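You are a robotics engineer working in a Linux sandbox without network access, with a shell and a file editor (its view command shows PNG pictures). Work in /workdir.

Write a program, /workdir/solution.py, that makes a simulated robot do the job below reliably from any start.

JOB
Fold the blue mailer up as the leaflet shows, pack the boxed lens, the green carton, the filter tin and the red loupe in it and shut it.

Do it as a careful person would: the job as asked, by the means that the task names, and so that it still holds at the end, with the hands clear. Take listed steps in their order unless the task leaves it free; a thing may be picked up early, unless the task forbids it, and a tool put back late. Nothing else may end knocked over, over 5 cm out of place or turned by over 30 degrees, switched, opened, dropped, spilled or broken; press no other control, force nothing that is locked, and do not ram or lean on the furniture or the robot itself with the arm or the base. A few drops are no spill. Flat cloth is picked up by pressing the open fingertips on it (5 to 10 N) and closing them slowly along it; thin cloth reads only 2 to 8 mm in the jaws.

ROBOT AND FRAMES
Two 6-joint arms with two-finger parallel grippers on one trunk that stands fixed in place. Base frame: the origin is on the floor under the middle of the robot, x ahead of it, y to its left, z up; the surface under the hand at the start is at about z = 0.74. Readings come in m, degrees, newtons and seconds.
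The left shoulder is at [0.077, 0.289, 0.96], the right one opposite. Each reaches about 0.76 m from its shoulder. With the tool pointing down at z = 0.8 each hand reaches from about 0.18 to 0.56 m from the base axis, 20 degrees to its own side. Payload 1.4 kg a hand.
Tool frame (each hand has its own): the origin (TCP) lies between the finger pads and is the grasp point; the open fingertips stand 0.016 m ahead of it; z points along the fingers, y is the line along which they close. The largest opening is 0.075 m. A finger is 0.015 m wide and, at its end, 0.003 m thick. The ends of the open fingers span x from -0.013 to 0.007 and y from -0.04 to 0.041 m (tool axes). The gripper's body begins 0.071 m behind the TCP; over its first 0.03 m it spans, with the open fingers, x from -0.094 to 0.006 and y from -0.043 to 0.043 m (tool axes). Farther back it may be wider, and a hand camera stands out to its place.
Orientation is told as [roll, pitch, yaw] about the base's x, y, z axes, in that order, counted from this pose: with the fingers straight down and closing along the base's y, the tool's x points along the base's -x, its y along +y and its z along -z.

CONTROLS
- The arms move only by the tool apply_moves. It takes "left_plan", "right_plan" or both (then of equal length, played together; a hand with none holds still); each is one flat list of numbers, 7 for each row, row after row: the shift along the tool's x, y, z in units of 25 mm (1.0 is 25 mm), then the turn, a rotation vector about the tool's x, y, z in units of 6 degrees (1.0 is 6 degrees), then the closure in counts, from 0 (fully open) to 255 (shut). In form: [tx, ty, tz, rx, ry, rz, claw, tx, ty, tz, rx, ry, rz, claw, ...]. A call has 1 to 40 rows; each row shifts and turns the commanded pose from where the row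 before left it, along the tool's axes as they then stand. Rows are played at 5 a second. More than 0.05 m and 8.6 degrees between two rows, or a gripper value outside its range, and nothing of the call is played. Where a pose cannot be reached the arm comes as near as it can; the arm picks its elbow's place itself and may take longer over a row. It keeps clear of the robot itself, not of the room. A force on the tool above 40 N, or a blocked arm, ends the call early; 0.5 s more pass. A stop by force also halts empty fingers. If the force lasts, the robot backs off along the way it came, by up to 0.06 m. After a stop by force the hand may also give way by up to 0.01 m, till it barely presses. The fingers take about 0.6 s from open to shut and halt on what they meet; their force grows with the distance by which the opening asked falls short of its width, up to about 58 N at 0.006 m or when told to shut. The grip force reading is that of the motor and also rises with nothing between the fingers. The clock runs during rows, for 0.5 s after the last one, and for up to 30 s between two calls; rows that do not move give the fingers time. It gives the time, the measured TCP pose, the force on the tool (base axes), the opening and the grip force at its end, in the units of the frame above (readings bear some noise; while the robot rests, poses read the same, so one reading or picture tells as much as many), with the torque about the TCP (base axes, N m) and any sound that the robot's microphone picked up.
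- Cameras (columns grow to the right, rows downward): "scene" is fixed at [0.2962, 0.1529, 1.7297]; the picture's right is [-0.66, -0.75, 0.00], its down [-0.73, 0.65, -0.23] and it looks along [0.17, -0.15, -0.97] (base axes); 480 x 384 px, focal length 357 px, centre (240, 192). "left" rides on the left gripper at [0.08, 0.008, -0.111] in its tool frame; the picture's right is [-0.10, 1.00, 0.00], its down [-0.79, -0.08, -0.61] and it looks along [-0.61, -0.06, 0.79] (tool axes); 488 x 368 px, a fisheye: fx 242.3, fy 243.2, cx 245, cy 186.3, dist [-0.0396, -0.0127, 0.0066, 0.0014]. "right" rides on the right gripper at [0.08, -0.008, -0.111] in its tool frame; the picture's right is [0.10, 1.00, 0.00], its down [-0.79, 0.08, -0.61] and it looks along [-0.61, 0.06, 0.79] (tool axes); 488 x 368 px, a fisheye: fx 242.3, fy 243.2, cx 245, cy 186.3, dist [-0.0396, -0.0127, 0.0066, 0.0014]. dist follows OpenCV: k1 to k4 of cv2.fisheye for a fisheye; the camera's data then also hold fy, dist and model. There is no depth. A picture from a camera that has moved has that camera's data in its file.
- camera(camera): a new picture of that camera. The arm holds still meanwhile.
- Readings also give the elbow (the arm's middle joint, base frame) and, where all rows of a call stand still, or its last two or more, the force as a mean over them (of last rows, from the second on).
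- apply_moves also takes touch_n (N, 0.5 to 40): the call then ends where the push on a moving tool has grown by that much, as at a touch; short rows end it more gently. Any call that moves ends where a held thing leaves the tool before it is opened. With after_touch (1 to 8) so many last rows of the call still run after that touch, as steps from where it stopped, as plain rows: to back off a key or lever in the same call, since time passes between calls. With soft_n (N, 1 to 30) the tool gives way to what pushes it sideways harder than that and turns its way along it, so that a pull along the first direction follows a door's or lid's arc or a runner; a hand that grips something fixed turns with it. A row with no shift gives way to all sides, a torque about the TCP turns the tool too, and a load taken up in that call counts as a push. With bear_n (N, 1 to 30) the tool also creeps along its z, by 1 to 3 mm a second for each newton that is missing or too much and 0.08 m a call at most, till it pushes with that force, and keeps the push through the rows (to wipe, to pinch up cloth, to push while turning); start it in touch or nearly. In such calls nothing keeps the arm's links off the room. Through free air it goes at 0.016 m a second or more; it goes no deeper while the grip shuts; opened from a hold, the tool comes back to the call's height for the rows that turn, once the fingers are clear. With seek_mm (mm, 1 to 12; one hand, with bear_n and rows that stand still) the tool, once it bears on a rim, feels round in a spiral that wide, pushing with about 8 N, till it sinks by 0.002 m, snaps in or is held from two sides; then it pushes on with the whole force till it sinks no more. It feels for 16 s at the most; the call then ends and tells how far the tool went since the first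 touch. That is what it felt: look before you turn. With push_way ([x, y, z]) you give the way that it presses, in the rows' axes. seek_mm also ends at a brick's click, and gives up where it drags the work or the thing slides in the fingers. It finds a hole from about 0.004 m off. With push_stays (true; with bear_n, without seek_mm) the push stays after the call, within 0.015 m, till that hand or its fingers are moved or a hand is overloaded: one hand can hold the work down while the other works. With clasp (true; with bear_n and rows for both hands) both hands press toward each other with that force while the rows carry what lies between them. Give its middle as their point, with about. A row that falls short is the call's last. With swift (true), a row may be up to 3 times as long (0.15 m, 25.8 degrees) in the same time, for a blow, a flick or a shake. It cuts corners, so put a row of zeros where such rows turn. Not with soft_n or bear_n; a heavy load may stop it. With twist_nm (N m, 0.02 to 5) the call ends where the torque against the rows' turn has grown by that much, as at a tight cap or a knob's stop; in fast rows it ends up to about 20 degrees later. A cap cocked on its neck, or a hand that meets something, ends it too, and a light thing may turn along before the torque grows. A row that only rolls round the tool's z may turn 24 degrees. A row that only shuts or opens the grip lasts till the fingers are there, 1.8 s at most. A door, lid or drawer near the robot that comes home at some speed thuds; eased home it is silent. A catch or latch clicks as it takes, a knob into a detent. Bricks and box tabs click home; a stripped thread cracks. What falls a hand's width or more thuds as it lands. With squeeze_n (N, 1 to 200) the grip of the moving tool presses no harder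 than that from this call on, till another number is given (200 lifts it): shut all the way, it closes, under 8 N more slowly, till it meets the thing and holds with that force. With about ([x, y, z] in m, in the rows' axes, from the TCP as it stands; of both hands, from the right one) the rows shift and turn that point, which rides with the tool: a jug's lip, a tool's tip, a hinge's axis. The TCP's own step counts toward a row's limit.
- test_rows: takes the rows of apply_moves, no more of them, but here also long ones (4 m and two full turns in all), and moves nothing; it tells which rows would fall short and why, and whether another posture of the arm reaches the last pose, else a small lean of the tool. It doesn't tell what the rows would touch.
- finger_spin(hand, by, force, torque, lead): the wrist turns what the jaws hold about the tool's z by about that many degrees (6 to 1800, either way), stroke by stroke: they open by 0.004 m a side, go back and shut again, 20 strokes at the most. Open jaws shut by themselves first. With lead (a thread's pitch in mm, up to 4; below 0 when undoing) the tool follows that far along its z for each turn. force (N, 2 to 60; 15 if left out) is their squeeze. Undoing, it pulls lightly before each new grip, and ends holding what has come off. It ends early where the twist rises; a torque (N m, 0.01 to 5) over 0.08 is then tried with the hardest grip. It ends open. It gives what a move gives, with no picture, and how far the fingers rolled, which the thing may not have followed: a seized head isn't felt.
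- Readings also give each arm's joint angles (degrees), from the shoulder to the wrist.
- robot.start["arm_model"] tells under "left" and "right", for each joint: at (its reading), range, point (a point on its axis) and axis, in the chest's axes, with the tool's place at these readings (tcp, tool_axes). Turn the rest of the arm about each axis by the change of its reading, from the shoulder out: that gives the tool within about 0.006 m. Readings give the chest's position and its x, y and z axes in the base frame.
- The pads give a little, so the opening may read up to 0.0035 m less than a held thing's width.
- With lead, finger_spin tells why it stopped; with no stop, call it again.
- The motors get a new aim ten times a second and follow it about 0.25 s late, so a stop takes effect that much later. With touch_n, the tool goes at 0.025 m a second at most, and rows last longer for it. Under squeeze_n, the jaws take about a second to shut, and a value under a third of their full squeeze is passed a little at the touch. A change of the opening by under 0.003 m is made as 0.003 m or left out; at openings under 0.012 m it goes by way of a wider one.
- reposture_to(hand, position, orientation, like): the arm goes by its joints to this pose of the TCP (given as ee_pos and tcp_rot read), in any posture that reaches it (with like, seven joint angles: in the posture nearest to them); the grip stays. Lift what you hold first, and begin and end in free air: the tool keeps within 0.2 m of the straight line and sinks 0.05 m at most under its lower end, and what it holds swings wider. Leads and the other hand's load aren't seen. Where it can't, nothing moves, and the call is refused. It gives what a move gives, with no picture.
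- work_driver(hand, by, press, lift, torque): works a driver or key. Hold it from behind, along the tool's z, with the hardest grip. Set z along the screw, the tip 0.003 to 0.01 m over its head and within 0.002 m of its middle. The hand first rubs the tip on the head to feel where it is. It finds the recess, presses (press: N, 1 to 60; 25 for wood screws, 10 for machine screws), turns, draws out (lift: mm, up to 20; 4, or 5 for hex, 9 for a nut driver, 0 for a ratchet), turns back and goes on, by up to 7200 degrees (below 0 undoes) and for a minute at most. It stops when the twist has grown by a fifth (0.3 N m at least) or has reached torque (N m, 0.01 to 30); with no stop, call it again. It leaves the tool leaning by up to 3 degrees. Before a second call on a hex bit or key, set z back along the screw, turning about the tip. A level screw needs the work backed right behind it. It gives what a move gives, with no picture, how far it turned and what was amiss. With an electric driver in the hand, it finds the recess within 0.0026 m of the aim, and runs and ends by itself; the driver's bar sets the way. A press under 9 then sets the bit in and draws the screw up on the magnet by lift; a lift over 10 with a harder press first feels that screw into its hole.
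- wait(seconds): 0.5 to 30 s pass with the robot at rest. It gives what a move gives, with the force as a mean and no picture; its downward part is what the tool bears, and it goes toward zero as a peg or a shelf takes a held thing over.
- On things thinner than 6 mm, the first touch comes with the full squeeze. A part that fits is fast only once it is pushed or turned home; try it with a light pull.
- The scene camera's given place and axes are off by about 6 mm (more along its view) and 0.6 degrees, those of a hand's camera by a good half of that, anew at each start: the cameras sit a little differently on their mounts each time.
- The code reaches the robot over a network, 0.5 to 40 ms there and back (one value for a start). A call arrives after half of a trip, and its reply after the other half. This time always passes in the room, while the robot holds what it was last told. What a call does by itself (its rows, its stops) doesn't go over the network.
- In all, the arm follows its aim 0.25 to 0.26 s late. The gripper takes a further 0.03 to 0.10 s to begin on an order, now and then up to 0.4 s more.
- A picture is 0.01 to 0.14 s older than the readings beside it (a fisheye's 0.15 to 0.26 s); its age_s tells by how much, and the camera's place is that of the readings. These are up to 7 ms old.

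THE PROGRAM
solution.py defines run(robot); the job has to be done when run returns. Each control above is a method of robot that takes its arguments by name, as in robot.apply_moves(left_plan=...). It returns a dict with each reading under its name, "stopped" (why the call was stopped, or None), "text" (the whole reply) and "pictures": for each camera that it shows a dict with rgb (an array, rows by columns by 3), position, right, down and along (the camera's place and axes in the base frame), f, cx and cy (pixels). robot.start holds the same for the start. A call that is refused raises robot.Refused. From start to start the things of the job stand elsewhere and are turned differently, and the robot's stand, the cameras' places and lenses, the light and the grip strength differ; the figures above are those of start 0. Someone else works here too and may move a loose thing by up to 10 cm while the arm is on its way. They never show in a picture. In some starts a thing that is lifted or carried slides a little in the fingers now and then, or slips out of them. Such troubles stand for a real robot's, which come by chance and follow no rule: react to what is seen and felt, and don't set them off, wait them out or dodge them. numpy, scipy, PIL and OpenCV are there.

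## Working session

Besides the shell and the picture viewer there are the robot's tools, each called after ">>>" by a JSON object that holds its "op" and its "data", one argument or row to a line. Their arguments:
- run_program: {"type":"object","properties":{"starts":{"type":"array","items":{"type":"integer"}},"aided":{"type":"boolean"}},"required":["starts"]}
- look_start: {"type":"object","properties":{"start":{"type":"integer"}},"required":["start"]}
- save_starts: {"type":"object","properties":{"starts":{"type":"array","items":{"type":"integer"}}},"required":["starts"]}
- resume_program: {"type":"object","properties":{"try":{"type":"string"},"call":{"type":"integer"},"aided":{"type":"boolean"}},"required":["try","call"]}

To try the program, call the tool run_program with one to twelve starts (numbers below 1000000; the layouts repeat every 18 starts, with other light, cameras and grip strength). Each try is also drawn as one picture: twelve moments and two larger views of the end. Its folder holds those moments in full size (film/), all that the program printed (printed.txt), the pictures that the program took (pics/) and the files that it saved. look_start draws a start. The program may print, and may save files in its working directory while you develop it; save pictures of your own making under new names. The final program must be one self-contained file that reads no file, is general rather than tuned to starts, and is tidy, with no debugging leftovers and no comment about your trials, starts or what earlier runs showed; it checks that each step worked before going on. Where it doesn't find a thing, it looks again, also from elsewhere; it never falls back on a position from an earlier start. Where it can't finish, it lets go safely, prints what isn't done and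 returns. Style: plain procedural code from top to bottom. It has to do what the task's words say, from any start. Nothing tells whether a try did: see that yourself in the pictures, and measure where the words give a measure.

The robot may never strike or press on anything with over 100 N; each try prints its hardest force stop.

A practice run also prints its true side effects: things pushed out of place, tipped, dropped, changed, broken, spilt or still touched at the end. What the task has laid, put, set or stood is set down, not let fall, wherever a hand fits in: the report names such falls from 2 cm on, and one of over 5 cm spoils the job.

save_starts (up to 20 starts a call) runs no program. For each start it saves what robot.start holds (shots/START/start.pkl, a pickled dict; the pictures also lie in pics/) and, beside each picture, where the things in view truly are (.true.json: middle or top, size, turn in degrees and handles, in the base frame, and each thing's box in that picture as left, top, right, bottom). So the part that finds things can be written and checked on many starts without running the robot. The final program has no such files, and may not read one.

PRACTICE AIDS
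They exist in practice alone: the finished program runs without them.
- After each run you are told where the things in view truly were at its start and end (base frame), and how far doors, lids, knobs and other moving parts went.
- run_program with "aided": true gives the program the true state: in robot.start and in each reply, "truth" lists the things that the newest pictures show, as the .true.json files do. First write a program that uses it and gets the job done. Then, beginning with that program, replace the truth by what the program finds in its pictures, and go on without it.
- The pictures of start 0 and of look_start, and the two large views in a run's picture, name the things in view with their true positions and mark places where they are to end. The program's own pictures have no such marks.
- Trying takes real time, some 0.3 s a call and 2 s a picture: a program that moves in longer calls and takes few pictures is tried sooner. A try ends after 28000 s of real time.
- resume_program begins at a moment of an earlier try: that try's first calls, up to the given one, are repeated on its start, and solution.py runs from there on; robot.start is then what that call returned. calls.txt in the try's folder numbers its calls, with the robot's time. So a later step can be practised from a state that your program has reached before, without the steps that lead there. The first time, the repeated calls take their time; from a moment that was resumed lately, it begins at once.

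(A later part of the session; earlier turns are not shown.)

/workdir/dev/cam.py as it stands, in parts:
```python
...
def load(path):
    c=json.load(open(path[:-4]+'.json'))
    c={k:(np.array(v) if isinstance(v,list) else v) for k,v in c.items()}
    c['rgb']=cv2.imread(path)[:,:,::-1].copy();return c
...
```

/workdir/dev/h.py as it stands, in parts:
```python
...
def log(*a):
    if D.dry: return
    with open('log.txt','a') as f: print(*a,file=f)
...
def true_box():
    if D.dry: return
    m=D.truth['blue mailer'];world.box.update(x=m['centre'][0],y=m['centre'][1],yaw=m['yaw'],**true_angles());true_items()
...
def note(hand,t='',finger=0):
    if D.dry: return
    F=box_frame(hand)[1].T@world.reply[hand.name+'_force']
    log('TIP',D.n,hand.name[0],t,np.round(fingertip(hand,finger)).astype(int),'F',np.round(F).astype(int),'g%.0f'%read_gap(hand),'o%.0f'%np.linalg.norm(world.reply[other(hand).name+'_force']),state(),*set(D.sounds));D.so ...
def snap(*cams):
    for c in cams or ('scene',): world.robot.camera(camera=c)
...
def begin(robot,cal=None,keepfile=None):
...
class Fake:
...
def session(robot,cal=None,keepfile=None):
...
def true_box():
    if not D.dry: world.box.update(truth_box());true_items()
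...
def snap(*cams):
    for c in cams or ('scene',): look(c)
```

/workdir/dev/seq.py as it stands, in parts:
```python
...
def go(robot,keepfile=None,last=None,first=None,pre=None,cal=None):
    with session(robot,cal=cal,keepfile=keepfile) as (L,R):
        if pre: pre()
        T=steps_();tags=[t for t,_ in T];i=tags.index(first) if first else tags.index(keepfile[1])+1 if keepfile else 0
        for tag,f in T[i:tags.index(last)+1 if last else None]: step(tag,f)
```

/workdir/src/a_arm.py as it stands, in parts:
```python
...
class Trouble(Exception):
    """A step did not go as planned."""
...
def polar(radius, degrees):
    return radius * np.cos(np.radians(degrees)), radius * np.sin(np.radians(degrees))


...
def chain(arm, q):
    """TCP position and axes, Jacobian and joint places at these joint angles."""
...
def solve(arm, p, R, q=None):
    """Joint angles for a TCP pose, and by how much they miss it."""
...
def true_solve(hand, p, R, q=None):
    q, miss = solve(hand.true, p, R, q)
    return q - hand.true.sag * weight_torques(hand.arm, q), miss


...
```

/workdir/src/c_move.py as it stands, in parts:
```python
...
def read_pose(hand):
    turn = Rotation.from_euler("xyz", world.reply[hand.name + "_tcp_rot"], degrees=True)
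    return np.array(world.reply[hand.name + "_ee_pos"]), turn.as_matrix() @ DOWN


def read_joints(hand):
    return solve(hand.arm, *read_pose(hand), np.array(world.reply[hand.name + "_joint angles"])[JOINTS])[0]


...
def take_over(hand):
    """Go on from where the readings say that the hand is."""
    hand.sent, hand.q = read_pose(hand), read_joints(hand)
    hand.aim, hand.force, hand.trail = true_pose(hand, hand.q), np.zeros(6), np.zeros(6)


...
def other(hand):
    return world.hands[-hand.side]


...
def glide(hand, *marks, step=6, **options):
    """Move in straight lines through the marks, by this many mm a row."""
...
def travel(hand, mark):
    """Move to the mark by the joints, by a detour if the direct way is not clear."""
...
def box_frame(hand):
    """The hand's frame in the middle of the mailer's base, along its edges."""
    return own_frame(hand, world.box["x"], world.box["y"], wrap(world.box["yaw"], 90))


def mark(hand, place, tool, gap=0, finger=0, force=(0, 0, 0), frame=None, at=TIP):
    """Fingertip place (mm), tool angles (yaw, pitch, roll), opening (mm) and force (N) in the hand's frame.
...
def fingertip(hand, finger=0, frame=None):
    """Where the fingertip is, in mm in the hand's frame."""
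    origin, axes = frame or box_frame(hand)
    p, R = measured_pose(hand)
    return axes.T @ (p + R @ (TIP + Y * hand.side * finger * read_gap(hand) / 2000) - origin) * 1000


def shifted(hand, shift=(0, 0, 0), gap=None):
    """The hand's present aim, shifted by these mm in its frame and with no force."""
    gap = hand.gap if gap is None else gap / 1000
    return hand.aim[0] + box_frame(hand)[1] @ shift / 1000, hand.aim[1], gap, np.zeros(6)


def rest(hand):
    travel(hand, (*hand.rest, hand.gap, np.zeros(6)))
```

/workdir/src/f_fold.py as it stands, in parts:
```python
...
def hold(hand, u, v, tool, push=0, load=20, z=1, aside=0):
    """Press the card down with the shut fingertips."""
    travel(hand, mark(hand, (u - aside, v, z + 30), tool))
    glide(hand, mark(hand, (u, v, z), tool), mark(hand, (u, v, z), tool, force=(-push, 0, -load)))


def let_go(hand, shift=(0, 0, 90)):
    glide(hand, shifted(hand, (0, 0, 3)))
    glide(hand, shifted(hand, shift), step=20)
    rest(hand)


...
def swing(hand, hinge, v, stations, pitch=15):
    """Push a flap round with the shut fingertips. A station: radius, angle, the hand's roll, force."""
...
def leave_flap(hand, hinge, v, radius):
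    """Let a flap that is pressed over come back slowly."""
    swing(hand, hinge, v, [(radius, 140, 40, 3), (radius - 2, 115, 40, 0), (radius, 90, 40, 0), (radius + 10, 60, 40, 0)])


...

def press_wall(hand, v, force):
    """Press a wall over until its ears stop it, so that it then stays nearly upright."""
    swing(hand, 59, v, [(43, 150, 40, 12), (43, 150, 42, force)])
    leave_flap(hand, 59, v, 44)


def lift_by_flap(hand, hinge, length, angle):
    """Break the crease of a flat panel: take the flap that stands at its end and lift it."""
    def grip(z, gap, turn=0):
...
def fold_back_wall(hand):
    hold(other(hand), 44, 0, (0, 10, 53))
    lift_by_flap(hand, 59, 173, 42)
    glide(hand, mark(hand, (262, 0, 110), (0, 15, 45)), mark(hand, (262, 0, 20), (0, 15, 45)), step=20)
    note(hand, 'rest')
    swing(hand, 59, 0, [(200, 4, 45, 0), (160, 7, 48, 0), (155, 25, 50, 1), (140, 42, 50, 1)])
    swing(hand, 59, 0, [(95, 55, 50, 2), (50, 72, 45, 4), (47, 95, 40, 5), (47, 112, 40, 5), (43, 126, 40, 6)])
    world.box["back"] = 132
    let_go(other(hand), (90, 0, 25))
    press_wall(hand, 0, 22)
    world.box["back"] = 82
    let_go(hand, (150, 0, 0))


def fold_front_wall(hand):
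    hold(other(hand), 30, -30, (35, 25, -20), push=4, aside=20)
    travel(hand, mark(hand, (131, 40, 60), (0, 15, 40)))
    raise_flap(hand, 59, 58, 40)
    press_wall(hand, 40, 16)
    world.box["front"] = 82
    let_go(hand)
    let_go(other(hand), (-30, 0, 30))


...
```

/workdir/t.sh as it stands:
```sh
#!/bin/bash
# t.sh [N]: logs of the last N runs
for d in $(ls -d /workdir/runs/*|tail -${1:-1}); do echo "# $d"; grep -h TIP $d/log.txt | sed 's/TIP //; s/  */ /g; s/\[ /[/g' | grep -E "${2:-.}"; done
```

View /workdir/runs/082_start0/film.png

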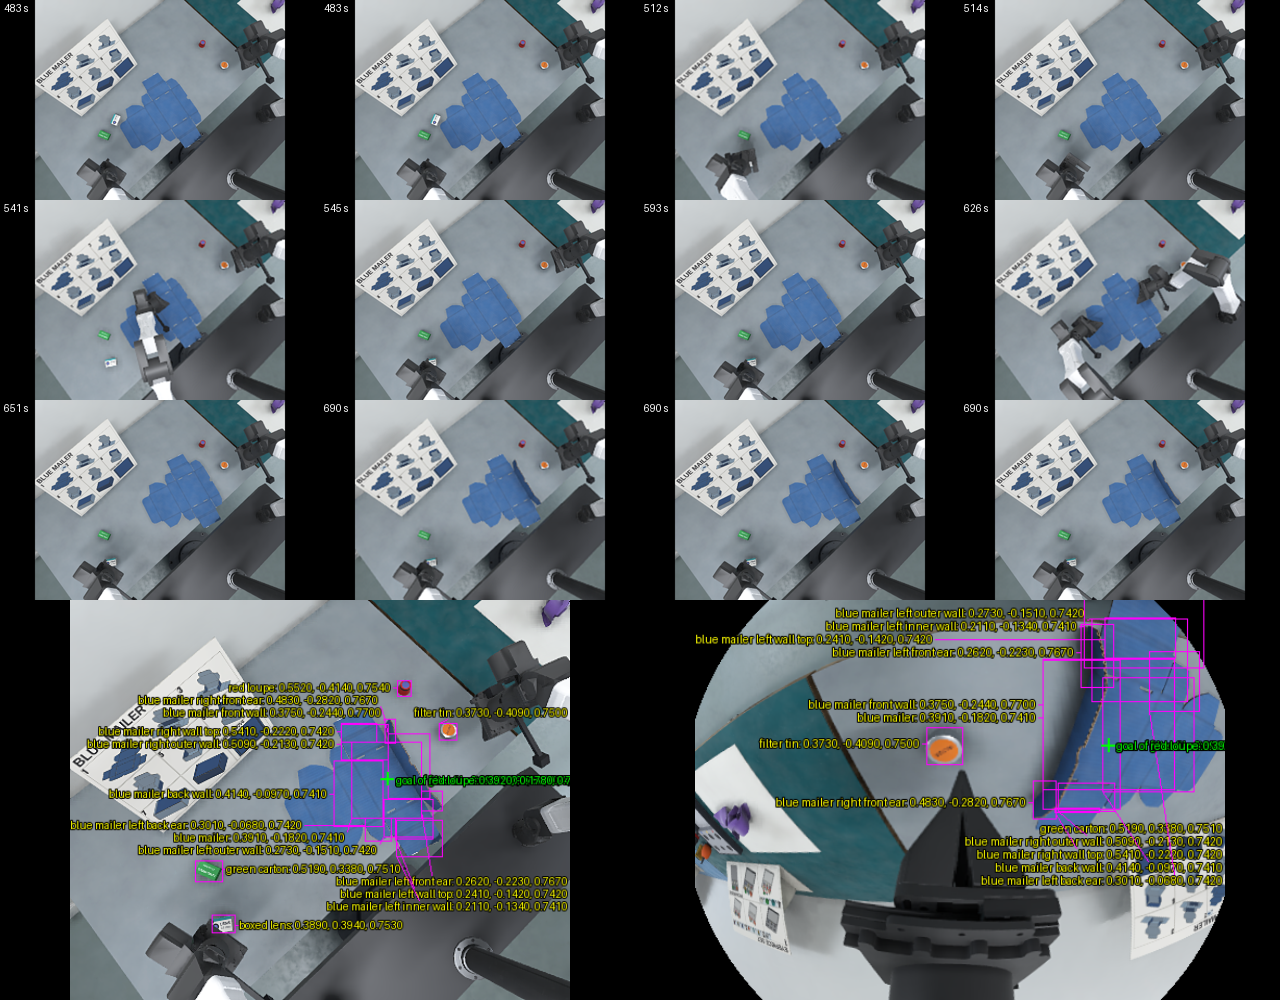

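```bash
cd /workdir && grep -h "crack\|tuck" runs/041*/log.txt runs/040*/log.txt runs/039*/log.txt | cut -c1-150 | head -12; cat > /tmp/k.py <<'E'
exec(open('/workdir/dev/h.py').read())
L,R=begin(Fake(0),keepfile=('082','crack'))
hand=L
def pad(r, z, push=0, lift=0): return mark(hand, (232 + r, 0, z), (0, 0, 12), 57, 1, (-push, 0, lift))
m=pad(31.5,39.5,12.4,-3.5);q=true_solve(hand,*m[:2])[0];print(q)
p,Rr,J,_=chain(hand.arm,q);lev=Rr@(TIP+Y*.0285);Jt=J[:3]+np.cross(J[3:].T,lev).T;A=box_frame(hand)[1]
C=A.T@Jt@np.diag(np.radians(GIVE))@Jt.T@A*1000;print(C,np.linalg.inv(C),np.linalg.solve(C,[-18.5,0,24.5]))
print('band force',A.T@np.linalg.pinv(Jt.T)@np.diag(FRICTION_BAND/GIVE))
E
cd /tmp; python3 k.py
```

```text
TIP 8 r crack [29 12 61] F [ 1 -2 -1] g57 front=6 X=368 Y=29 yaw=-2
TIP == keep crack call 15 
TIP 20 l crack [263  -4  42] F [10 -1  4] g58 tuck=50
TIP 24 l (36, 135) [202  -4  25] F [2 0 4] g0 tuck=144
TIP 25 l (35, 178) [194  -5   9] F [ 5 -2 23] g0 tuck=172
TIP 26 l (45, 60) [254   0  41] F [-1 -1  1] g0 tuck=93
TIP == keep tuck call 33 
TIP 39 l lifted [182  -4 134] F [ 4 -2 -1] g2 back=24 lid=12 tuck=81 tilt=5
TIP 42 l rest [265  -3  19] F [0 0 0] g0 back=6 lid=0 tuck=85 tilt=0
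TIP 48 r crack [30 65 52] F [ 0  0 -1] g57 front=16 back=80 tuck=86 bearR=-8 bearL=-8 X=373 Y=52 yaw=14
[ 8.056 43.618 87.194 49.428 78.918 -0.268]
[[ 5.5    0.165 -0.167]
 [ 0.165  8.979  0.424]
 [-0.167  0.424  2.375]] [[ 0.182 -0.004  0.014]
 [-0.004  0.112 -0.02 ]
 [ 0.014 -0.02   0.426]] [-3.041 -0.424 10.177]
band force [[-0.695 -0.033  0.027  0.005  0.079 -0.014]
 [ 0.006  0.477 -1.053 -0.149  0.    -0.013]
 [-0.013 -2.376  0.047  0.131 -0.002  0.012]]
```

```bash
cd /workdir && sed -n 238,250p runs/082_start0/calls.txt; cat > solution.py <<'E'
exec(open('/workdir/dev/seq.py').read())
def crack(hand, hinge, length, v=0, end=((36, 13, -1.5), (50, 12.4, -3.5))):
    def pad(r, z, push=0, lift=0):
        return mark(hand, (hinge + r, v, z), (0, 0, 12), 57, 1, (-push, 0, lift))
    travel(hand, pad(length + 9, 90))
    glide(hand, pad(length + 9, 15), step=20)
    path = [pad(length + 9, 0), pad(length + 5, 0, 0, -2)] + [pad(length - 2, 0, push, -2) for push in (3, 5, 8, 13)]
    glide(hand, *path, step=4);note(hand,'pushed',1)
    for angle, push, lift in ((7, 13, 1.4), (13, 13, 2), (22, 13, 1.4), *end):
        r, z = polar(length - 2, angle)
        glide(hand,pad(r, z + 2, push, lift),step=4);note(hand,angle,1)
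        log('TIP', np.round(solve(hand.arm,*hand.sent,hand.q)[0]-read_joints(hand),1), np.round((hand.sent[0]-read_pose(hand)[0])*1e3), world.reply[hand.name+'_ft_torque'])
    raise Trouble('end')
def run(robot):
    go(robot,('082','crack'),last='tuck')
if __name__=='__main__': run(Fake(0))
E
cd /tmp && python3 /workdir/solution.py | cut -c1-100
```

```text
238 541.2 s apply_moves
239 545.0 s apply_moves
240 545.0 s camera
241 549.8 s apply_moves
242 552.9 s apply_moves
243 556.3 s apply_moves
244 557.6 s apply_moves
245 563.1 s apply_moves
246 565.7 s apply_moves
247 566.6 s apply_moves
248 568.5 s apply_moves
249 574.5 s apply_moves
250 576.8 s apply_moves
TIP FAIL Trouble end | crack:13 < fold_double:58 < fold_tuck:98 < tuck:28 < step:131 |  l:[236.  -0.
  near ('tuck', 'l', 'cmdother') (-11, array([236,   0,  45]))
  near ('tuck', 'l', 'other') (15, array([236,   0,  45]))
```

>>> {"op": "resume_program", "data": {
  "try": "082_start0",
  "call": 240,
  "aided": true
}}

```text
start 0: the program ran to its end; ended at 567 s after 11 calls; force stops 0; side effects: mailer lid is still touched; mailer flap is still touched; picture: runs/083_start0/film.png
truly, at the start (base frame, m): blue mailer middle [0.554, -0.024, 0.741], turned 78.0 degrees; boxed lens middle [0.384, 0.222, 0.753], turned -65.0 degrees; blue mailer inside top [0.55, -0.023, 0.743], turned 78.0 degrees; green carton middle [0.519, 0.338, 0.751], turned 26.0 degrees; filter tin middle [0.403, -0.342, 0.75], turned 164.0 degrees; red loupe middle [0.544, -0.312, 0.754], turned -17.0 degrees; blue mailer right lid wing middle [0.402, 0.113, 0.741], turned to 0.0 degrees (shut 90.0, open 0.0); blue mailer tuck flap middle [0.302, 0.028, 0.741], turned to -0.0 degrees (shut 90.0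, open 0.0); blue mailer lid middle [0.383, 0.011, 0.741], turned to -0.0 degrees (shut 90.0, open 0.0); blue mailer right back ear middle [0.492, 0.107, 0.741], turned to 0.0 degrees (shut 90.0, open 0.0); blue mailer left lid wing middle [0.361, -0.09, 0.741], turned to 0.0 degrees (shut 90.0, open 0.0); blue mailer back wall middle [0.467, -0.006, 0.741], turned to -0.0 degrees (shut 90.0, open 0.0); blue mailer left back ear middle [0.446, -0.12, 0.741], turned to 0.0 degrees (shut 90.0, open 0.0); blue mailer right outer wall middle [0.578, 0.096, 0.741], turned to -0.0 degrees (shut 90.0, open 0.0); blue mailer right wall top middle [0.585, 0.128, 0.741], turned to 0.0 degrees (shut 90.0, open 0.0); blue mailer right inner wall middle [0.591, 0.159, 0.741], turned to 0.0 degrees (shut 90.0, open 0.0)
truly, at the end (base frame, m): blue mailer middle [0.392, -0.018, 0.742], turned -9.0 degrees; boxed lens middle [0.389, 0.394, 0.753], turned -122.0 degrees; blue mailer inside top [0.392, -0.014, 0.743], turned -9.0 degrees; green carton middle [0.519, 0.338, 0.751], turned 26.0 degrees; filter tin middle [0.373, -0.409, 0.75], turned -66.0 degrees; red loupe middle [0.552, -0.414, 0.754], turned -46.0 degrees; blue mailer lid middle [0.419, 0.155, 0.741], turned to 0.0 degrees (shut 90.0, open 0.0); blue mailer tuck flap middle [0.432, 0.235, 0.748], turned to 15.7 degrees (shut 90.0, open 0.0); blue mailer back wall middle [0.406, 0.069, 0.741], turned to -0.0 degrees (shut 90.0, open 0.0); blue mailer right lid wing middle [0.521, 0.14, 0.742], turned to 1.0 degrees (shut 90.0, open 0.0); blue mailer left lid wing middle [0.317, 0.172, 0.742], turned to 0.1 degrees (shut 90.0, open 0.0); blue mailer right back ear middle [0.52, 0.05, 0.742], turned to 1.3 degrees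 (shut 90.0, open 0.0); blue mailer left back ear middle [0.291, 0.086, 0.742], turned to 0.0 degrees (shut 90.0, open 0.0); blue mailer right outer wall middle [0.513, -0.037, 0.742], turned to 0.7 degrees (shut 90.0, open 0.0); blue mailer left outer wall middle [0.271, 0.002, 0.742], turned to 0.0 degrees (shut 90.0, open 0.0); blue mailer right wall top middle [0.545, -0.042, 0.742], turned to 0.6 degrees (shut 90.0, open 0.0)
truly, parts that move: blue mailer right lid wing turns from 90 (shut) to 0 (open) degrees: 0 at the start, 0 to 1 on the way, 1 at the end; blue mailer tuck flap turns from 90 (shut) to 0 (open) degrees: -0 at the start, -0 to 15.7 on the way, 15.7 at the end; blue mailer lid turns from 90 (shut) to 0 (open) degrees: -0 at the start, -0 to -0 on the way, 0 at the end; blue mailer right back ear turns from 90 (shut) to 0 (open) degrees: 0 at the start, 0 to 1.3 on the way, 1.3 at the end; blue mailer left lid wing turns from 90 (shut) to 0 (open) degrees: 0 at the start, 0 to 0.1 on the way, 0.1 at the end; blue mailer back wall turns from 90 (shut) to 0 (open) degrees: -0 at the start, -0 to -0 on the way, -0 at the end; blue mailer left back ear turns from 90 (shut) to 0 (open) degrees: 0 at the start, 0 to 0 on the way, 0 at the end; blue mailer right outer wall turns from 90 (shut) to 0 (open) degrees: -0 at the start, -0 to 0.8 on the way, 0.7 at the end
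```

```bash
cd /workdir; ./t.sh | cut -c1-200
```

```text
# /workdir/runs/083_start0
246 l pushed [282 0 1] F [13 0 4] g58 o26 front=18 X=392 Y=-18 yaw=-9
247 l 7 [282 0 6] F [13 1 -1] g58 o26 tuck=5
[3.9 -0.9 -1. 2.3 -13.4 3.4] [-12. -64. 24.] [0.22, -0.06, -0.02]
248 l 13 [281 -1 13] F [14 -1 -1] g58 o26 tuck=13
[3.9 -0.9 -1. 2. -13.5 3.6] [-11. -65. 23.] [0.22, -0.02, -0.06]
249 l 22 [281 0 16] F [13 0 -1] g58 o25 tuck=15
[4.1 -1.3 -1.2 2.4 -13.4 3.8] [-12. -66. 27.] [0.23, -0.06, 0.02]
250 l 36 [281 -1 16] F [14 -1 -2] g58 o24 
[4.9 -1.8 -1.2 2.7 -12.9 4.4] [-13. -70. 30.] [0.2, -0.1, 0.0]
251 l 50 [281 0 16] F [12 0 -1] g58 o25 
[5.8 -2.3 -1.3 2.9 -11.9 5.2] [-14. -74. 33.] [0.26, -0.04, -0.03]
FAIL Trouble end | crack:13 < fold_double:58 < fold_tuck:98 < tuck:28 < step:131 | l:[252. -0. 22.] F[1.9, 12.2, -0.6] q[8. 44. 87. 49. 79. -0.] r:[-160. -5. 1.] F[-3.7, -9.7, 23.1] q[44. 60. 73. 15. 
```

```bash
cd /workdir && cat > dev/ed.py <<'E'
def sub(f,a,b,n=1):
    f='/workdir/'+f;s=open(f).read();assert s.count(a)>=1,(f,a);open(f,'w').write(s.replace(a,b) if n==0 else s.replace(a,b,n))
def fun(f,name,new):
    """replace (or append) a top-level function"""
    import re
    f='/workdir/'+f;s=open(f).read();m=re.search(rf'^def {name}\(.*?(?=^\n\n\S|\Z)',s,re.S|re.M)
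    s=s[:m.start()]+new.strip('\n')+'\n'+s[m.end():] if m else s.rstrip('\n')+'\n\n\n'+new.strip('\n')+'\n'
    open(f,'w').write(s)
E
python3 - <<'E'
import sys;sys.path.insert(0,'/workdir/dev')
from ed import *
fun('src/f_fold.py','crack','''
def crack(hand, hinge, length, v=0, end=((36, 12, -1.5), (50, 12, -3.5))):
    """Break the crease of a flap that lies flat: push on its edge with a pad and lift it by friction."""
    def pad(r, z, push=0, lift=0):
        return mark(hand, (hinge + r, v, z), (0, 0, 12), 57, 1, (-push, 0, lift))

    def raised(angle, push, lift):
        r, z = polar(length - 2, angle)
        return pad(r, z + 2, push, lift)

    travel(hand, pad(length + 9, 90))
    glide(hand, pad(length + 9, 15), step=20)
    glide(hand, pad(length + 9, 0), pad(length + 5, 0, 0, -2), *(pad(length - 2, 0, push, -2) for push in (3, 5, 8, 12)),
          raised(7, 12, 1.4), raised(13, 12, 2), step=4)
    for lift in (1.5, 3, 4.5, 6):
        glide(hand, raised(22, 12 - lift / 3, lift), step=4)
        note(hand, lift, 1)
        if fingertip(hand, 1)[2] > 0.34 * length + 1:
            break
    glide(hand, *(raised(*station) for station in end), step=4)
    note(hand, 'crack', 1)
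    r, z = polar(length - 2, end[-1][0])
    glide(hand, pad(r + 3, z, 2), pad(length + 25, z + 5), step=8)
    glide(hand, pad(length + 25, 80), step=20)
''')
E
cat > solution.py <<'E'
exec(open('/workdir/dev/seq.py').read())
def run(robot):
    go(robot,('082','crack'))
if __name__=='__main__': run(Fake(0))
E
cd /tmp && python3 /workdir/solution.py | grep FAIL
```

```text
(no output)
```

>>> {"op": "resume_program", "data": {
  "try": "082_start0",
  "call": 240,
  "aided": true
}}

```text
start 0: the program ran to its end; ended at 897 s after 131 calls; force stops 1, the hardest at 44 N; side effects: mailer front is still touched; mailer right side is still touched; mailer right inner is still touched; picture: runs/084_start0/film.png
truly, at the start (base frame, m): blue mailer middle [0.554, -0.024, 0.741], turned 78.0 degrees; boxed lens middle [0.384, 0.222, 0.753], turned -65.0 degrees; blue mailer inside top [0.55, -0.023, 0.743], turned 78.0 degrees; green carton middle [0.519, 0.338, 0.751], turned 26.0 degrees; filter tin middle [0.403, -0.342, 0.75], turned 164.0 degrees; red loupe middle [0.544, -0.312, 0.754], turned -17.0 degrees; blue mailer right lid wing middle [0.402, 0.113, 0.741], turned to 0.0 degrees (shut 90.0, open 0.0); blue mailer tuck flap middle [0.302, 0.028, 0.741], turned to -0.0 degrees (shut 90.0, open 0.0); blue mailer lid middle [0.383, 0.011, 0.741], turned to -0.0 degrees (shut 90.0, open 0.0); blue mailer right back ear middle [0.492, 0.107, 0.741], turned to 0.0 degrees (shut 90.0, open 0.0); blue mailer left lid wing middle [0.361, -0.09, 0.741], turned to 0.0 degrees (shut 90.0, open 0.0); blue mailer back wall middle [0.467, -0.006, 0.741], turned to -0.0 degrees (shut 90.0, open 0.0); blue mailer left back ear middle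 [0.446, -0.12, 0.741], turned to 0.0 degrees (shut 90.0, open 0.0); blue mailer right outer wall middle [0.578, 0.096, 0.741], turned to -0.0 degrees (shut 90.0, open 0.0); blue mailer right wall top middle [0.585, 0.128, 0.741], turned to 0.0 degrees (shut 90.0, open 0.0); blue mailer right inner wall middle [0.591, 0.159, 0.741], turned to 0.0 degrees (shut 90.0, open 0.0)
truly, at the end (base frame, m): blue mailer middle [0.397, 0.007, 0.741], turned -87.0 degrees; boxed lens middle [0.389, 0.394, 0.753], turned -122.0 degrees; blue mailer inside top [0.401, 0.008, 0.743], turned -87.0 degrees; green carton middle [0.519, 0.338, 0.751], turned 26.0 degrees; filter tin middle [0.373, -0.409, 0.75], turned -66.0 degrees; red loupe middle [0.552, -0.414, 0.754], turned -46.0 degrees; blue mailer right wall top middle [0.401, -0.084, 0.803], turned to 15.0 degrees (shut 90.0, open 0.0); blue mailer right inner wall middle [0.4, -0.057, 0.796], turned to 95.7 degrees (shut 90.0, open 0.0); blue mailer right outer wall middle [0.401, -0.085, 0.771], turned to 90.7 degrees (shut 90.0, open 0.0); blue mailer right back ear middle [0.449, -0.079, 0.778], turned to 93.1 degrees (shut 90.0, open 0.0); blue mailer front wall middle [0.338, 0.005, 0.77], turned to 90.5 degrees (shut 90.0, open 0.0); blue mailer left front ear middle [0.358, 0.105, 0.769], turned to 68.5 degrees (shut 90.0, open 0.0); blue mailer right front ear middle [0.368, -0.082, 0.769], turned to 95.0 degrees (shut 90.0, open 0.0); blue mailer left outer wall middle [0.391, 0.13, 0.742], turned to 0.4 degrees (shut 90.0, open 0.0); blue mailer back wall middle [0.469, 0.011, 0.768], turned to 63.4 degrees (shut 90.0, open 0.0); blue mailer right lid wing middle [0.513, -0.09, 0.846], turned to 1.0 degrees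 (shut 90.0, open 0.0)
truly, parts that move: blue mailer right lid wing turns from 90 (shut) to 0 (open) degrees: 0 at the start, 0 to 1 on the way, 1 at the end; blue mailer tuck flap turns from 90 (shut) to 0 (open) degrees: -0 at the start, -0 to 172 on the way, 87.5 at the end; blue mailer lid turns from 90 (shut) to 0 (open) degrees: -0 at the start, -1.1 to 11.3 on the way, -0.2 at the end; blue mailer right back ear turns from 90 (shut) to 0 (open) degrees: 0 at the start, -0.8 to 159.7 on the way, 93.1 at the end; blue mailer left lid wing turns from 90 (shut) to 0 (open) degrees: 0 at the start, 0 to 0.1 on the way, 0.1 at the end; blue mailer back wall turns from 90 (shut) to 0 (open) degrees: -0 at the start, -0 to 133.2 on the way, 63.4 at the end; blue mailer left back ear turns from 90 (shut) to 0 (open) degrees: 0 at the start, 0 to 172 on the way, 88.5 at the end; blue mailer right outer wall turns from 90 (shut) to 0 (open) degrees: -0 at the start, -0 to 91.4 on the way, 90.7 at the end
```

```bash
cd /workdir; ./t.sh | cut -c1-150
```

```text
# /workdir/runs/084_start0
247 l 1.5 [278 1 23] F [11 1 -1] g58 o24 front=18 tuck=24 X=392 Y=-18 yaw=-9
248 l crack [276 0 28] F [13 0 1] g58 o25 tuck=30
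252 l (36, 135) [221 3 18] F [5 0 4] g0 o23 tuck=129
253 l (35, 178) [211 2 4] F [7 -2 24] g0 o24 tuck=172
254 l (45, 60) [262 -2 33] F [-1 0 0] g0 o25 tuck=94
== keep tuck call 261 
267 l lifted [183 0 124] F [3 0 -1] g2 o23 back=33 lid=11 tuck=76
270 l rest [271 -1 14] F [1 0 2] g0 o23 back=9 lid=0 tuck=84
271 l (140, 42) [174 4 88] F [3 2 0] g0 o24 back=34 lid=11
272 l (43, 126) [26 4 41] F [1 -1 4] g0 o24 back=133 lid=-0
276 l (43, 150) [28 -15 0] F [8 0 16] g0 o1 back=64 tuck=88 X=371 Y=-105
277 l (54, 60) [94 1 42] F [1 1 -1] g0 o2 
== keep back call 281 
286 r (43, 135) [28 36 32] F [6 -2 6] g0 o26 front=137 fearR=-4 fearL=-4
287 r (43, 150) [22 35 25] F [10 -3 18] g0 o27 front=150 fearR=-36 fearL=-36
288 r (54, 60) [85 36 46] F [-1 0 0] g0 o27 front=80 fearR=-20 fearL=-20
== keep front call 295 
299 l carried [125 -66 22] F [1 -1 0] g2 o1 front=88 back=62 X=386 Y=0 yaw=-92
== keep turn call 302 front=80
306 r front [41 -62 16] F [3 -1 16] g2 o1 front=90 X=383
309 l ear [67 49 4] F [1 -2 2] g0 o16 back=52 bearL=172
310 l left [159 -9 81] F [0 -1 0] g0 o16 bearL=89
313 l ear [63 -40 12] F [1 2 0] g0 o16 fearL=165
314 l left [159 -9 82] F [0 -1 0] g0 o15 fearL=84
== keep earsL call 319 front=80
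323 l front [47 -56 11] F [-1 -1 12] g2 o0 front=90 back=53 fearL=73 X=386
326 r ear [56 46 11] F [1 -2 0] g0 o13 back=61 bearR=160
327 r left [149 -17 87] F [-1 0 -1] g0 o14 bearR=81
330 r ear [58 -39 17] F [2 4 0] g0 o14 fearR=171
331 r left [150 -11 89] F [0 0 -1] g0 o13 fearR=91
== keep earsR call 333 
== keep righted call 337 fearL=71 X=388 Y=3 yaw=-90
338 l front [45 -59 10] F [4 -1 19] g2 o1 
342 r 1.5 [210 -38 31] F [11 0 3] g58 o20 topR=14 innerR=15
343 r crack [172 -38 41] F [3 -1 0] g57 o21 outerR=14 topR=22 innerR=27
346 l front [47 -57 11] F [-1 -1 11] g2 o1 outerR=2 topR=7 innerR=10
348 r low [229 -18 2] F [0 -1 1] g0 o12 
349 r under [207 -12 2] F [2 0 0] g0 o14 
350 r (106, 12) [200 -11 22] F [4 1 0] g0 o15 outerR=5 topR=13 innerR=17
351 r (96, 22) [182 -8 42] F [2 1 0] g0 o13 outerR=11 topR=19 innerR=24
352 r (82, 34) [163 -7 49] F [2 1 0] g0 o13 outerR=27 topR=17 innerR=20
353 r (73, 48) [137 -8 65] F [2 -1 1] g10 o13 outerR=53 topR=14 innerR=16
354 r (71, 66) [113 -8 77] F [1 1 1] g35 o14 outerR=73 topR=12 innerR=15
355 r (71, 80) [97 -11 80] F [1 0 0] g54 o13 bearR=87 outerR=85
356 r (71, 88) [89 -10 79] F [1 -2 -1] g54 o13 bearR=92 outerR=90
== keep sideR call 357 
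358 r (92, 73) [80 -12 75] F [5 1 1] g54 o13 fearR=96 bearR=94 topR=28 innerR=24
359 r (89, 73) [74 -13 74] F [4 0 3] g54 o14 fearR=102 bearR=97 topR=39
360 r (83, 69) [71 -13 68] F [5 -2 8] g51 o13 fearR=105 bearR=98 topR=44 innerR=36
361 r (78, 61) [70 -11 64] F [9 -7 17] g45 o14 fearR=117 topR=39 innerR=54
362 r (75, 65) [65 -6 66] F [0 -3 3] g42 o15 fearR=98 topR=41 innerR=48
363 r (60, 63) [54 2 63] F [2 -3 4] g45 o13 topR=40 innerR=54
364 r (56, 48) [52 8 53] F [2 -4 9] g44 o14 fearR=107 bearR=94 topR=15 innerR=94
365 r (58, 38) [56 10 48] F [5 -9 16] g42 o12 fearR=109 topR=12 innerR=102 fearL=70
366 r (63, 29) [57 10 46] F [4 -16 26] g41 o14 fearR=106 bearR=92 topR=10 innerR=105
367 r (69, 22) [62 9 43] F [7 -18 30] g37 o12 topR=9 innerR=107
368 r (76, 18) [58 22 49] F [8 -17 28] g35 o8 fearR=111 X=396 Y=7 yaw=-87
369 r (15, 18, 3) [94 21 47] F [9 -19 27] g34 o12 
370 r (15, 0, 3) [93 21 47] F [7 -17 25] g34 o11 back=63
FAIL Trouble the right arm was stopped: stopped in row 5 (right hand): the force on the tool passed its limit at 44 N (the readings are from after the
```

```bash
cd /workdir && python3 - <<'E'
import sys;sys.path.insert(0,'/workdir/dev')
from ed import *
sub('src/f_fold.py','''    world.box["back"] = 132
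    let_go(other(hand), (90, 0, 25))
    press_wall(hand, 0, 22)
    world.box["back"] = 82
    let_go(hand, (150, 0, 0))
''','''    press_wall(hand, 0, 22)
    world.box["back"] = 85
    let_go(hand, (150, 0, 0))
    let_go(other(hand), (60, 0, 40))
''')
sub('src/f_fold.py','hold(other(hand), 44, 0, (0, 10, 53))','hold(other(hand), 48, 0, (0, 10, 55))')
fun('src/f_fold.py','press_wall','''
def press_wall(hand, v, force):
    """Press a wall far over, so that it then stays nearly upright."""
    swing(hand, 59, v, [(45, 145, 40, 12)])
    swing(hand, 59, v, [(45, 152, 40, 16)])
    swing(hand, 59, v, [(45, 162, 40, force)])
    leave_flap(hand, 59, v, 44)
''')
sub('src/f_fold.py','press_wall(hand, 40, 16)','press_wall(hand, 40, 20)')
E
cat > solution.py <<'E'
exec(open('/workdir/dev/seq.py').read())
def run(robot):
    go(robot,('084','tuck'),last='turn')
if __name__=='__main__': run(Fake(0))
E
cd /tmp && python3 /workdir/solution.py
```

```text
  near ('back', 'r', 'front') (1, array([48,  0,  1]))
  near ('back', 'l', 'tuck') (-3, array([216,   0,  26]))
  near ('front', 'l', 'wingL') (0, array([ 13, -30,  27]))
  near ('front', 'l', 'tuck') (-4, array([ 30, -30,   1]))
  near ('front', 'r', 'cmdother') (-1, array([40, 40, 42]))
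  near ('front', 'r', 'other') (14, array([16, 40, 15]))
  near ('turn', 'l', 'front') (-3, array([-62, -28,  28]))
  near ('turn', 'l', 'wingL') (-9, array([ -7, -74,  32]))
  near ('turn', 'l', 'tuck') (-21, array([ 27, -76,  28]))
```

>>> {"op": "resume_program", "data": {
  "try": "084_start0",
  "call": 261,
  "aided": true
}}

```text
start 0: the program ran to its end; ended at 728 s after 46 calls; force stops 0; side effects: none; picture: runs/085_start0/film.png
truly, at the start (base frame, m): blue mailer middle [0.554, -0.024, 0.741], turned 78.0 degrees; boxed lens middle [0.384, 0.222, 0.753], turned -65.0 degrees; blue mailer inside top [0.55, -0.023, 0.743], turned 78.0 degrees; green carton middle [0.519, 0.338, 0.751], turned 26.0 degrees; filter tin middle [0.403, -0.342, 0.75], turned 164.0 degrees; red loupe middle [0.544, -0.312, 0.754], turned -17.0 degrees; blue mailer right lid wing middle [0.402, 0.113, 0.741], turned to 0.0 degrees (shut 90.0, open 0.0); blue mailer tuck flap middle [0.302, 0.028, 0.741], turned to -0.0 degrees (shut 90.0, open 0.0); blue mailer lid middle [0.383, 0.011, 0.741], turned to -0.0 degrees (shut 90.0, open 0.0); blue mailer right back ear middle [0.492, 0.107, 0.741], turned to 0.0 degrees (shut 90.0, open 0.0); blue mailer left lid wing middle [0.361, -0.09, 0.741], turned to 0.0 degrees (shut 90.0, open 0.0); blue mailer back wall middle [0.467, -0.006, 0.741], turned to -0.0 degrees (shut 90.0, open 0.0); blue mailer left back ear middle [0.446, -0.12, 0.741], turned to 0.0 degrees (shut 90.0, open 0.0); blue mailer right outer wall middle [0.578, 0.096, 0.741], turned to -0.0 degrees (shut 90.0, open 0.0); blue mailer right wall top middle [0.585, 0.128, 0.741], turned to 0.0 degrees (shut 90.0, open 0.0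); blue mailer right inner wall middle [0.591, 0.159, 0.741], turned to 0.0 degrees (shut 90.0, open 0.0)
truly, at the end (base frame, m): blue mailer middle [0.384, 0.002, 0.742], turned -91.0 degrees; boxed lens middle [0.389, 0.394, 0.753], turned -122.0 degrees; blue mailer inside top [0.388, 0.002, 0.743], turned -91.0 degrees; green carton middle [0.519, 0.338, 0.751], turned 26.0 degrees; filter tin middle [0.373, -0.409, 0.75], turned -66.0 degrees; red loupe middle [0.552, -0.414, 0.754], turned -46.0 degrees; blue mailer left inner wall middle [0.388, 0.189, 0.742], turned to -0.4 degrees (shut 90.0, open 0.0); blue mailer right inner wall middle [0.379, -0.184, 0.743], turned to 0.5 degrees (shut 90.0, open 0.0); blue mailer left wall top middle [0.387, 0.157, 0.742], turned to -0.3 degrees (shut 90.0, open 0.0); blue mailer left front ear middle [0.309, 0.115, 0.768], turned to -38.4 degrees (shut 90.0, open 0.0); blue mailer right wall top middle [0.38, -0.152, 0.742], turned to 0.6 degrees (shut 90.0, open 0.0); blue mailer right front ear middle [0.304, -0.106, 0.768], turned to -38.5 degrees (shut 90.0, open 0.0); blue mailer left outer wall middle [0.387, 0.125, 0.742], turned to 0.4 degrees (shut 90.0, open 0.0); blue mailer left lid wing middle [0.479, 0.104, 0.852], turned to 0.1 degrees (shut 90.0, open 0.0); blue mailer right outer wall middle [0.381, -0.12, 0.742], turned to 0.0 degrees (shut 90.0, open 0.0); blue mailer left back ear middle [0.463, 0.113, 0.766], turned to -30.7 degrees (shut 90.0, open 0.0)
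truly, parts that move: blue mailer right lid wing turns from 90 (shut) to 0 (open) degrees: 0 at the start, 0 to 1 on the way, 1 at the end; blue mailer tuck flap turns from 90 (shut) to 0 (open) degrees: -0 at the start, -0 to 172 on the way, 87.9 at the end; blue mailer lid turns from 90 (shut) to 0 (open) degrees: -0 at the start, -27 to 14.2 on the way, -13.3 at the end; blue mailer right back ear turns from 90 (shut) to 0 (open) degrees: 0 at the start, -50.6 to 1.3 on the way, -33 at the end; blue mailer left lid wing turns from 90 (shut) to 0 (open) degrees: 0 at the start, 0 to 0.1 on the way, 0.1 at the end; blue mailer back wall turns from 90 (shut) to 0 (open) degrees: -0 at the start, -0 to 153.9 on the way, 79.8 at the end; blue mailer left back ear turns from 90 (shut) to 0 (open) degrees: 0 at the start, -50.6 to 0 on the way, -30.7 at the end; blue mailer right outer wall turns from 90 (shut) to 0 (open) degrees: -0 at the start, -0 to 2.1 on the way, 0 at the end
```

```bash
cd /workdir; ./t.sh | cut -c1-150
```

```text
# /workdir/runs/085_start0
268 l lifted [189 0 129] F [2 -1 0] g2 o25 front=18 back=22 lid=12 tuck=82 X=392 Y=-17 yaw=-9 tilt=7
271 l rest [271 -1 15] F [0 0 0] g0 o23 back=5 lid=-0 tuck=84 tilt=0
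272 l (140, 42) [179 6 89] F [6 0 4] g0 o23 back=30 lid=14
273 l (43, 126) [26 4 41] F [1 1 2] g0 o23 back=133 lid=1 tuck=86
274 l (45, 145) [20 2 34] F [7 -1 12] g0 o23 back=141 lid=-7 bearR=-11 bearL=-11
275 l (45, 152) [17 2 30] F [9 -2 18] g0 o22 back=145 lid=-14 tuck=88 bearR=-23 bearL=-23
276 l (45, 162) [12 1 24] F [6 -1 24] g0 o22 back=154 lid=-27 bearR=-51 bearL=-51
277 l (54, 60) [94 1 40] F [-1 1 -1] g0 o24 back=81 lid=-12 bearR=-34 bearL=-34
== keep back call 284 back=78 lid=-14 X=383 Y=-78 yaw=-11
289 r (43, 135) [28 36 32] F [5 -1 6] g0 o28 front=137 back=80 fearR=-5 fearL=-5
290 r (45, 145) [24 35 27] F [11 -3 14] g0 o27 front=145 fearR=-22 fearL=-22
291 r (45, 152) [21 36 23] F [11 -2 19] g0 o29 front=152 fearR=-42 fearL=-42
292 r (45, 162) [17 35 16] F [13 -4 27] g0 o26 front=162 fearR=-79 fearL=-79
293 r (54, 60) [85 40 49] F [0 1 0] g0 o27 front=87 fearR=-38 fearL=-38
== keep front call 300 
304 l carried [96 -75 23] F [0 1 1] g2 o1 front=89 bearL=-31 Y=2 yaw=-91
== keep turn call 307 front=87
```

```bash
cd /workdir && sed -n 274,286p runs/085_start0/calls.txt | tr '\n' ';'; ls runs/085_start0/film runs/085_start0/pics | tr '\n' ' '; cat dev/grid.py dev/show.py
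```

```text
274 636.8 s apply_moves;275 637.7 s apply_moves;276 638.8 s apply_moves;277 643.4 s apply_moves;278 644.1 s apply_moves;279 646.2 s apply_moves;280 649.6 s apply_moves;281 651.6 s apply_moves;282 652.9 s apply_moves;283 656.5 s apply_moves;284 656.5 s camera;285 664.6 s apply_moves;286 668.0 s apply_moves;runs/085_start0/film: 00_545s.png 01_577s.png 02_577s.png 03_595s.png 04_630s.png 05_656s.png 06_656s.png 07_692s.png 08_702s.png 09_728s.png 10_728s.png 11_728s.png  runs/085_start0/pics: 310_scene.json 310_scene.png 334_scene.json 334_scene.png 351_scene.json 351_scene.png 358_scene.json 358_scene.png import sys,glob
from PIL import Image,ImageDraw
d=sorted(glob.glob('/workdir/runs/*'))[-1] if sys.argv[1]=='-' else glob.glob(f'/workdir/runs/{sys.argv[1]}*')[0]
fs=sorted(glob.glob(d+'/pics/*.png'),key=lambda f:int(f.split('/')[-1].split('_')[0]));fs=eval('fs['+sys.argv[2]+']')
n=4 if len(fs)>6 else 3;w,h=1440//n,1104//n
o=Image.new('RGB',(1440,h*((len(fs)+n-1)//n)))
for i,f in enumerate(fs):
    im=Image.open(f).convert('RGB').resize((w,h),Image.LANCZOS);ImageDraw.Draw(im).text((2,2),f.split('/')[-1],fill='red');o.paste(im,(i%n*w,i//n*h))
o.save('/tmp/v.png')
import sys,glob
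from PIL import Image
d=sorted(glob.glob('/workdir/runs/*'))[-1] if sys.argv[1]=='-' else glob.glob(f'/workdir/runs/{sys.argv[1]}*')[0]
fs=sorted(glob.glob(d+'/pics/*.png'));idx=[int(a) for a in sys.argv[2:]]
ims=[]
for i in idx:
    f=fs[i];im=Image.open(f).convert('RGB');print(f)
    im=im.crop((100,70,360,330)).resize((600,600),Image.LANCZOS) if 'scene' in f else im.resize((796,600),Image.LANCZOS)
    ims.append(im)
W=sum(i.width for i in ims);o=Image.new('RGB',(W,600));x=0
for i in ims:o.paste(i,(x,0));x+=i.width
o.save('/tmp/v.png')
```

```bash
cd /workdir && cat > solution.py <<'E'
exec(open('/workdir/dev/seq.py').read())
def run(robot):
  with session(robot,keepfile=('085','back')) as (L,R):
    take_over(L);take_over(R);snap();true_box();note(R,'start');snap('right')
    glide(R, shifted(R, (0, 0, 3)));snap();note(R,'off')
    for k in range(3): glide(R, shifted(R, (20, 0, 13)),step=20);snap();note(R,'out');snap('right')
if __name__=='__main__': run(Fake(0))
E
cd /tmp && python3 /workdir/solution.py
```

```text
(no output)
```

>>> {"op": "resume_program", "data": {
  "try": "085_start0",
  "call": 280,
  "aided": true
}}

```text
start 0: the program ran to its end; ended at 654 s after 14 calls; force stops 0; side effects: mailer is still touched; picture: runs/086_start0/film.png
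truly, at the start (base frame, m): blue mailer middle [0.554, -0.024, 0.741], turned 78.0 degrees; boxed lens middle [0.384, 0.222, 0.753], turned -65.0 degrees; blue mailer inside top [0.55, -0.023, 0.743], turned 78.0 degrees; green carton middle [0.519, 0.338, 0.751], turned 26.0 degrees; filter tin middle [0.403, -0.342, 0.75], turned 164.0 degrees; red loupe middle [0.544, -0.312, 0.754], turned -17.0 degrees; blue mailer right lid wing middle [0.402, 0.113, 0.741], turned to 0.0 degrees (shut 90.0, open 0.0); blue mailer tuck flap middle [0.302, 0.028, 0.741], turned to -0.0 degrees (shut 90.0, open 0.0); blue mailer lid middle [0.383, 0.011, 0.741], turned to -0.0 degrees (shut 90.0, open 0.0); blue mailer right back ear middle [0.492, 0.107, 0.741], turned to 0.0 degrees (shut 90.0, open 0.0); blue mailer left lid wing middle [0.361, -0.09, 0.741], turned to 0.0 degrees (shut 90.0, open 0.0); blue mailer back wall middle [0.467, -0.006, 0.741], turned to -0.0 degrees (shut 90.0, open 0.0); blue mailer left back ear middle [0.446, -0.12, 0.741], turned to 0.0 degrees (shut 90.0, open 0.0); blue mailer right outer wall middle [0.578, 0.096, 0.741], turned to -0.0 degrees (shut 90.0, open 0.0); blue mailer right wall top middle [0.585, 0.128, 0.741], turned to 0.0 degrees (shut 90.0, open 0.0); blue mailer right inner wall middle [0.591, 0.159, 0.741], turned to 0.0 degrees (shut 90.0, open 0.0)
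truly, at the end (base frame, m): blue mailer middle [0.366, -0.082, 0.742], turned -12.0 degrees; boxed lens middle [0.389, 0.394, 0.753], turned -122.0 degrees; blue mailer inside top [0.367, -0.079, 0.743], turned -12.0 degrees; green carton middle [0.519, 0.338, 0.751], turned 26.0 degrees; filter tin middle [0.373, -0.409, 0.75], turned -66.0 degrees; red loupe middle [0.552, -0.414, 0.754], turned -46.0 degrees; blue mailer front wall middle [0.348, -0.167, 0.751], turned to 18.3 degrees (shut 90.0, open 0.0); blue mailer right front ear middle [0.462, -0.19, 0.75], turned to 0.0 degrees (shut 90.0, open 0.0); blue mailer left front ear middle [0.235, -0.142, 0.75], turned to -0.1 degrees (shut 90.0, open 0.0); blue mailer back wall middle [0.379, -0.02, 0.77], turned to 80.3 degrees (shut 90.0, open 0.0); blue mailer right outer wall middle [0.486, -0.107, 0.742], turned to 0.0 degrees (shut 90.0, open 0.0); blue mailer left outer wall middle [0.246, -0.058, 0.742], turned to 0.0 degrees (shut 90.0, open 0.0); blue mailer right wall top middle [0.518, -0.114, 0.742], turned to 0.5 degrees (shut 90.0, open 0.0); blue mailer left wall top middle [0.214, -0.051, 0.742], turned to -0.0 degrees (shut 90.0, open 0.0); blue mailer right back ear middle [0.491, -0.029, 0.766], turned to -34.0 degrees (shut 90.0, open 0.0); blue mailer lid middle [0.384, 0.006, 0.852], turned to -12.4 degrees (shut 90.0, open 0.0)
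truly, parts that move: blue mailer right lid wing turns from 90 (shut) to 0 (open) degrees: 0 at the start, 0 to 1 on the way, 1 at the end; blue mailer tuck flap turns from 90 (shut) to 0 (open) degrees: -0 at the start, -0 to 93.9 on the way, 87.9 at the end; blue mailer lid turns from 90 (shut) to 0 (open) degrees: -0 at the start, -27 to 14.2 on the way, -12.4 at the end; blue mailer right back ear turns from 90 (shut) to 0 (open) degrees: 0 at the start, -50.6 to 1.3 on the way, -34 at the end; blue mailer left lid wing turns from 90 (shut) to 0 (open) degrees: 0 at the start, 0 to 0.1 on the way, 0.1 at the end; blue mailer back wall turns from 90 (shut) to 0 (open) degrees: -0 at the start, -0 to 153.9 on the way, 80.3 at the end; blue mailer left back ear turns from 90 (shut) to 0 (open) degrees: 0 at the start, -50.6 to 0 on the way, -33.5 at the end; blue mailer right outer wall turns from 90 (shut) to 0 (open) degrees: -0 at the start, -0 to 1.3 on the way, 0 at the end
```

```bash
cd /workdir; ./t.sh | cut -c1-150; python3 dev/grid.py - 0:6
```

```text
# /workdir/runs/086_start0
286 r start [46 -1 2] F [4 -2 22] g0 o1 front=18 back=81 lid=-12 tuck=88 bearR=-34 bearL=-33 X=392 Y=-17 yaw=-9
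289 r off [46 -1 2] F [3 -1 20] g0 o0 
291 r out [60 -1 1] F [-7 2 10] g0 o1 X=389 Y=-27
294 r out [88 -4 2] F [-5 2 7] g0 o2 X=381 Y=-56 yaw=-11
297 r out [120 -15 3] F [-2 3 4] g0 o1 X=366 Y=-82
```

View /tmp/v.png

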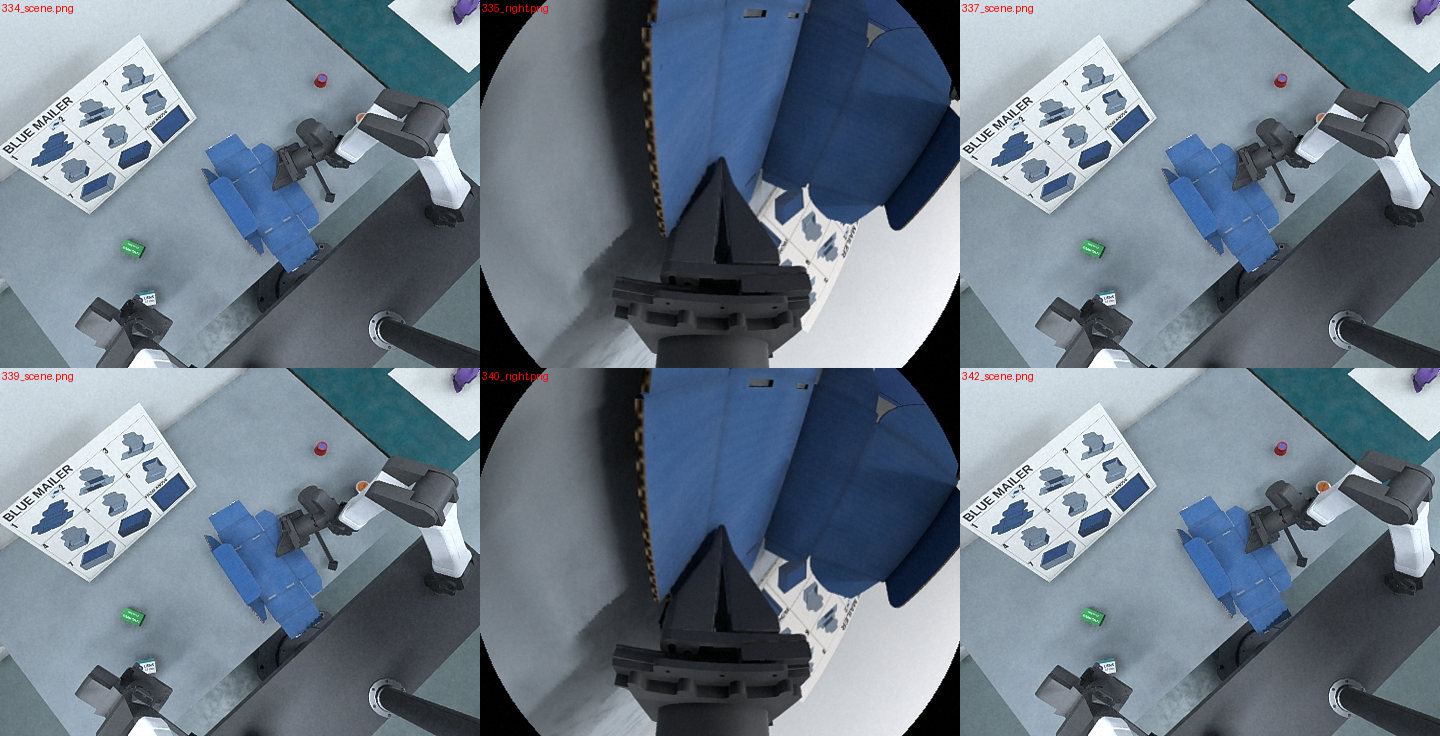

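```bash
cd /workdir && cat > solution.py <<'E'
exec(open('/workdir/dev/seq.py').read())
def run(robot):
  with session(robot,keepfile=('084','tuck')) as (L,R):
    real,reply=world.robot,world.reply
    world.robot=SimpleNamespace(apply_moves=lambda **k:dict(reply,stopped=None,text=''))
    world.box=pickle.load(open('/workdir/runs/084_start0/keep_tuck.pkl','rb'))['w']['box']
    hold(R,48,0,(0,10,55));world.robot=real;snap();note(R,'start')
    glide(R, shifted(R, (0, 0, 3)));snap();note(R,'off');log('TIP',(R.sent[0]-read_pose(R)[0])*1e3)
    glide(R, shifted(R, (60, 0, 40)),step=20);snap();note(R,'out');snap('right')
    world.box['back']=85
    rest(R);snap();note(R,'rest')
if __name__=='__main__': run(Fake(0))
E
cd /tmp && python3 /workdir/solution.py
```

```text
  near ('', 'r', 'front') (1, array([48,  0,  1]))
```

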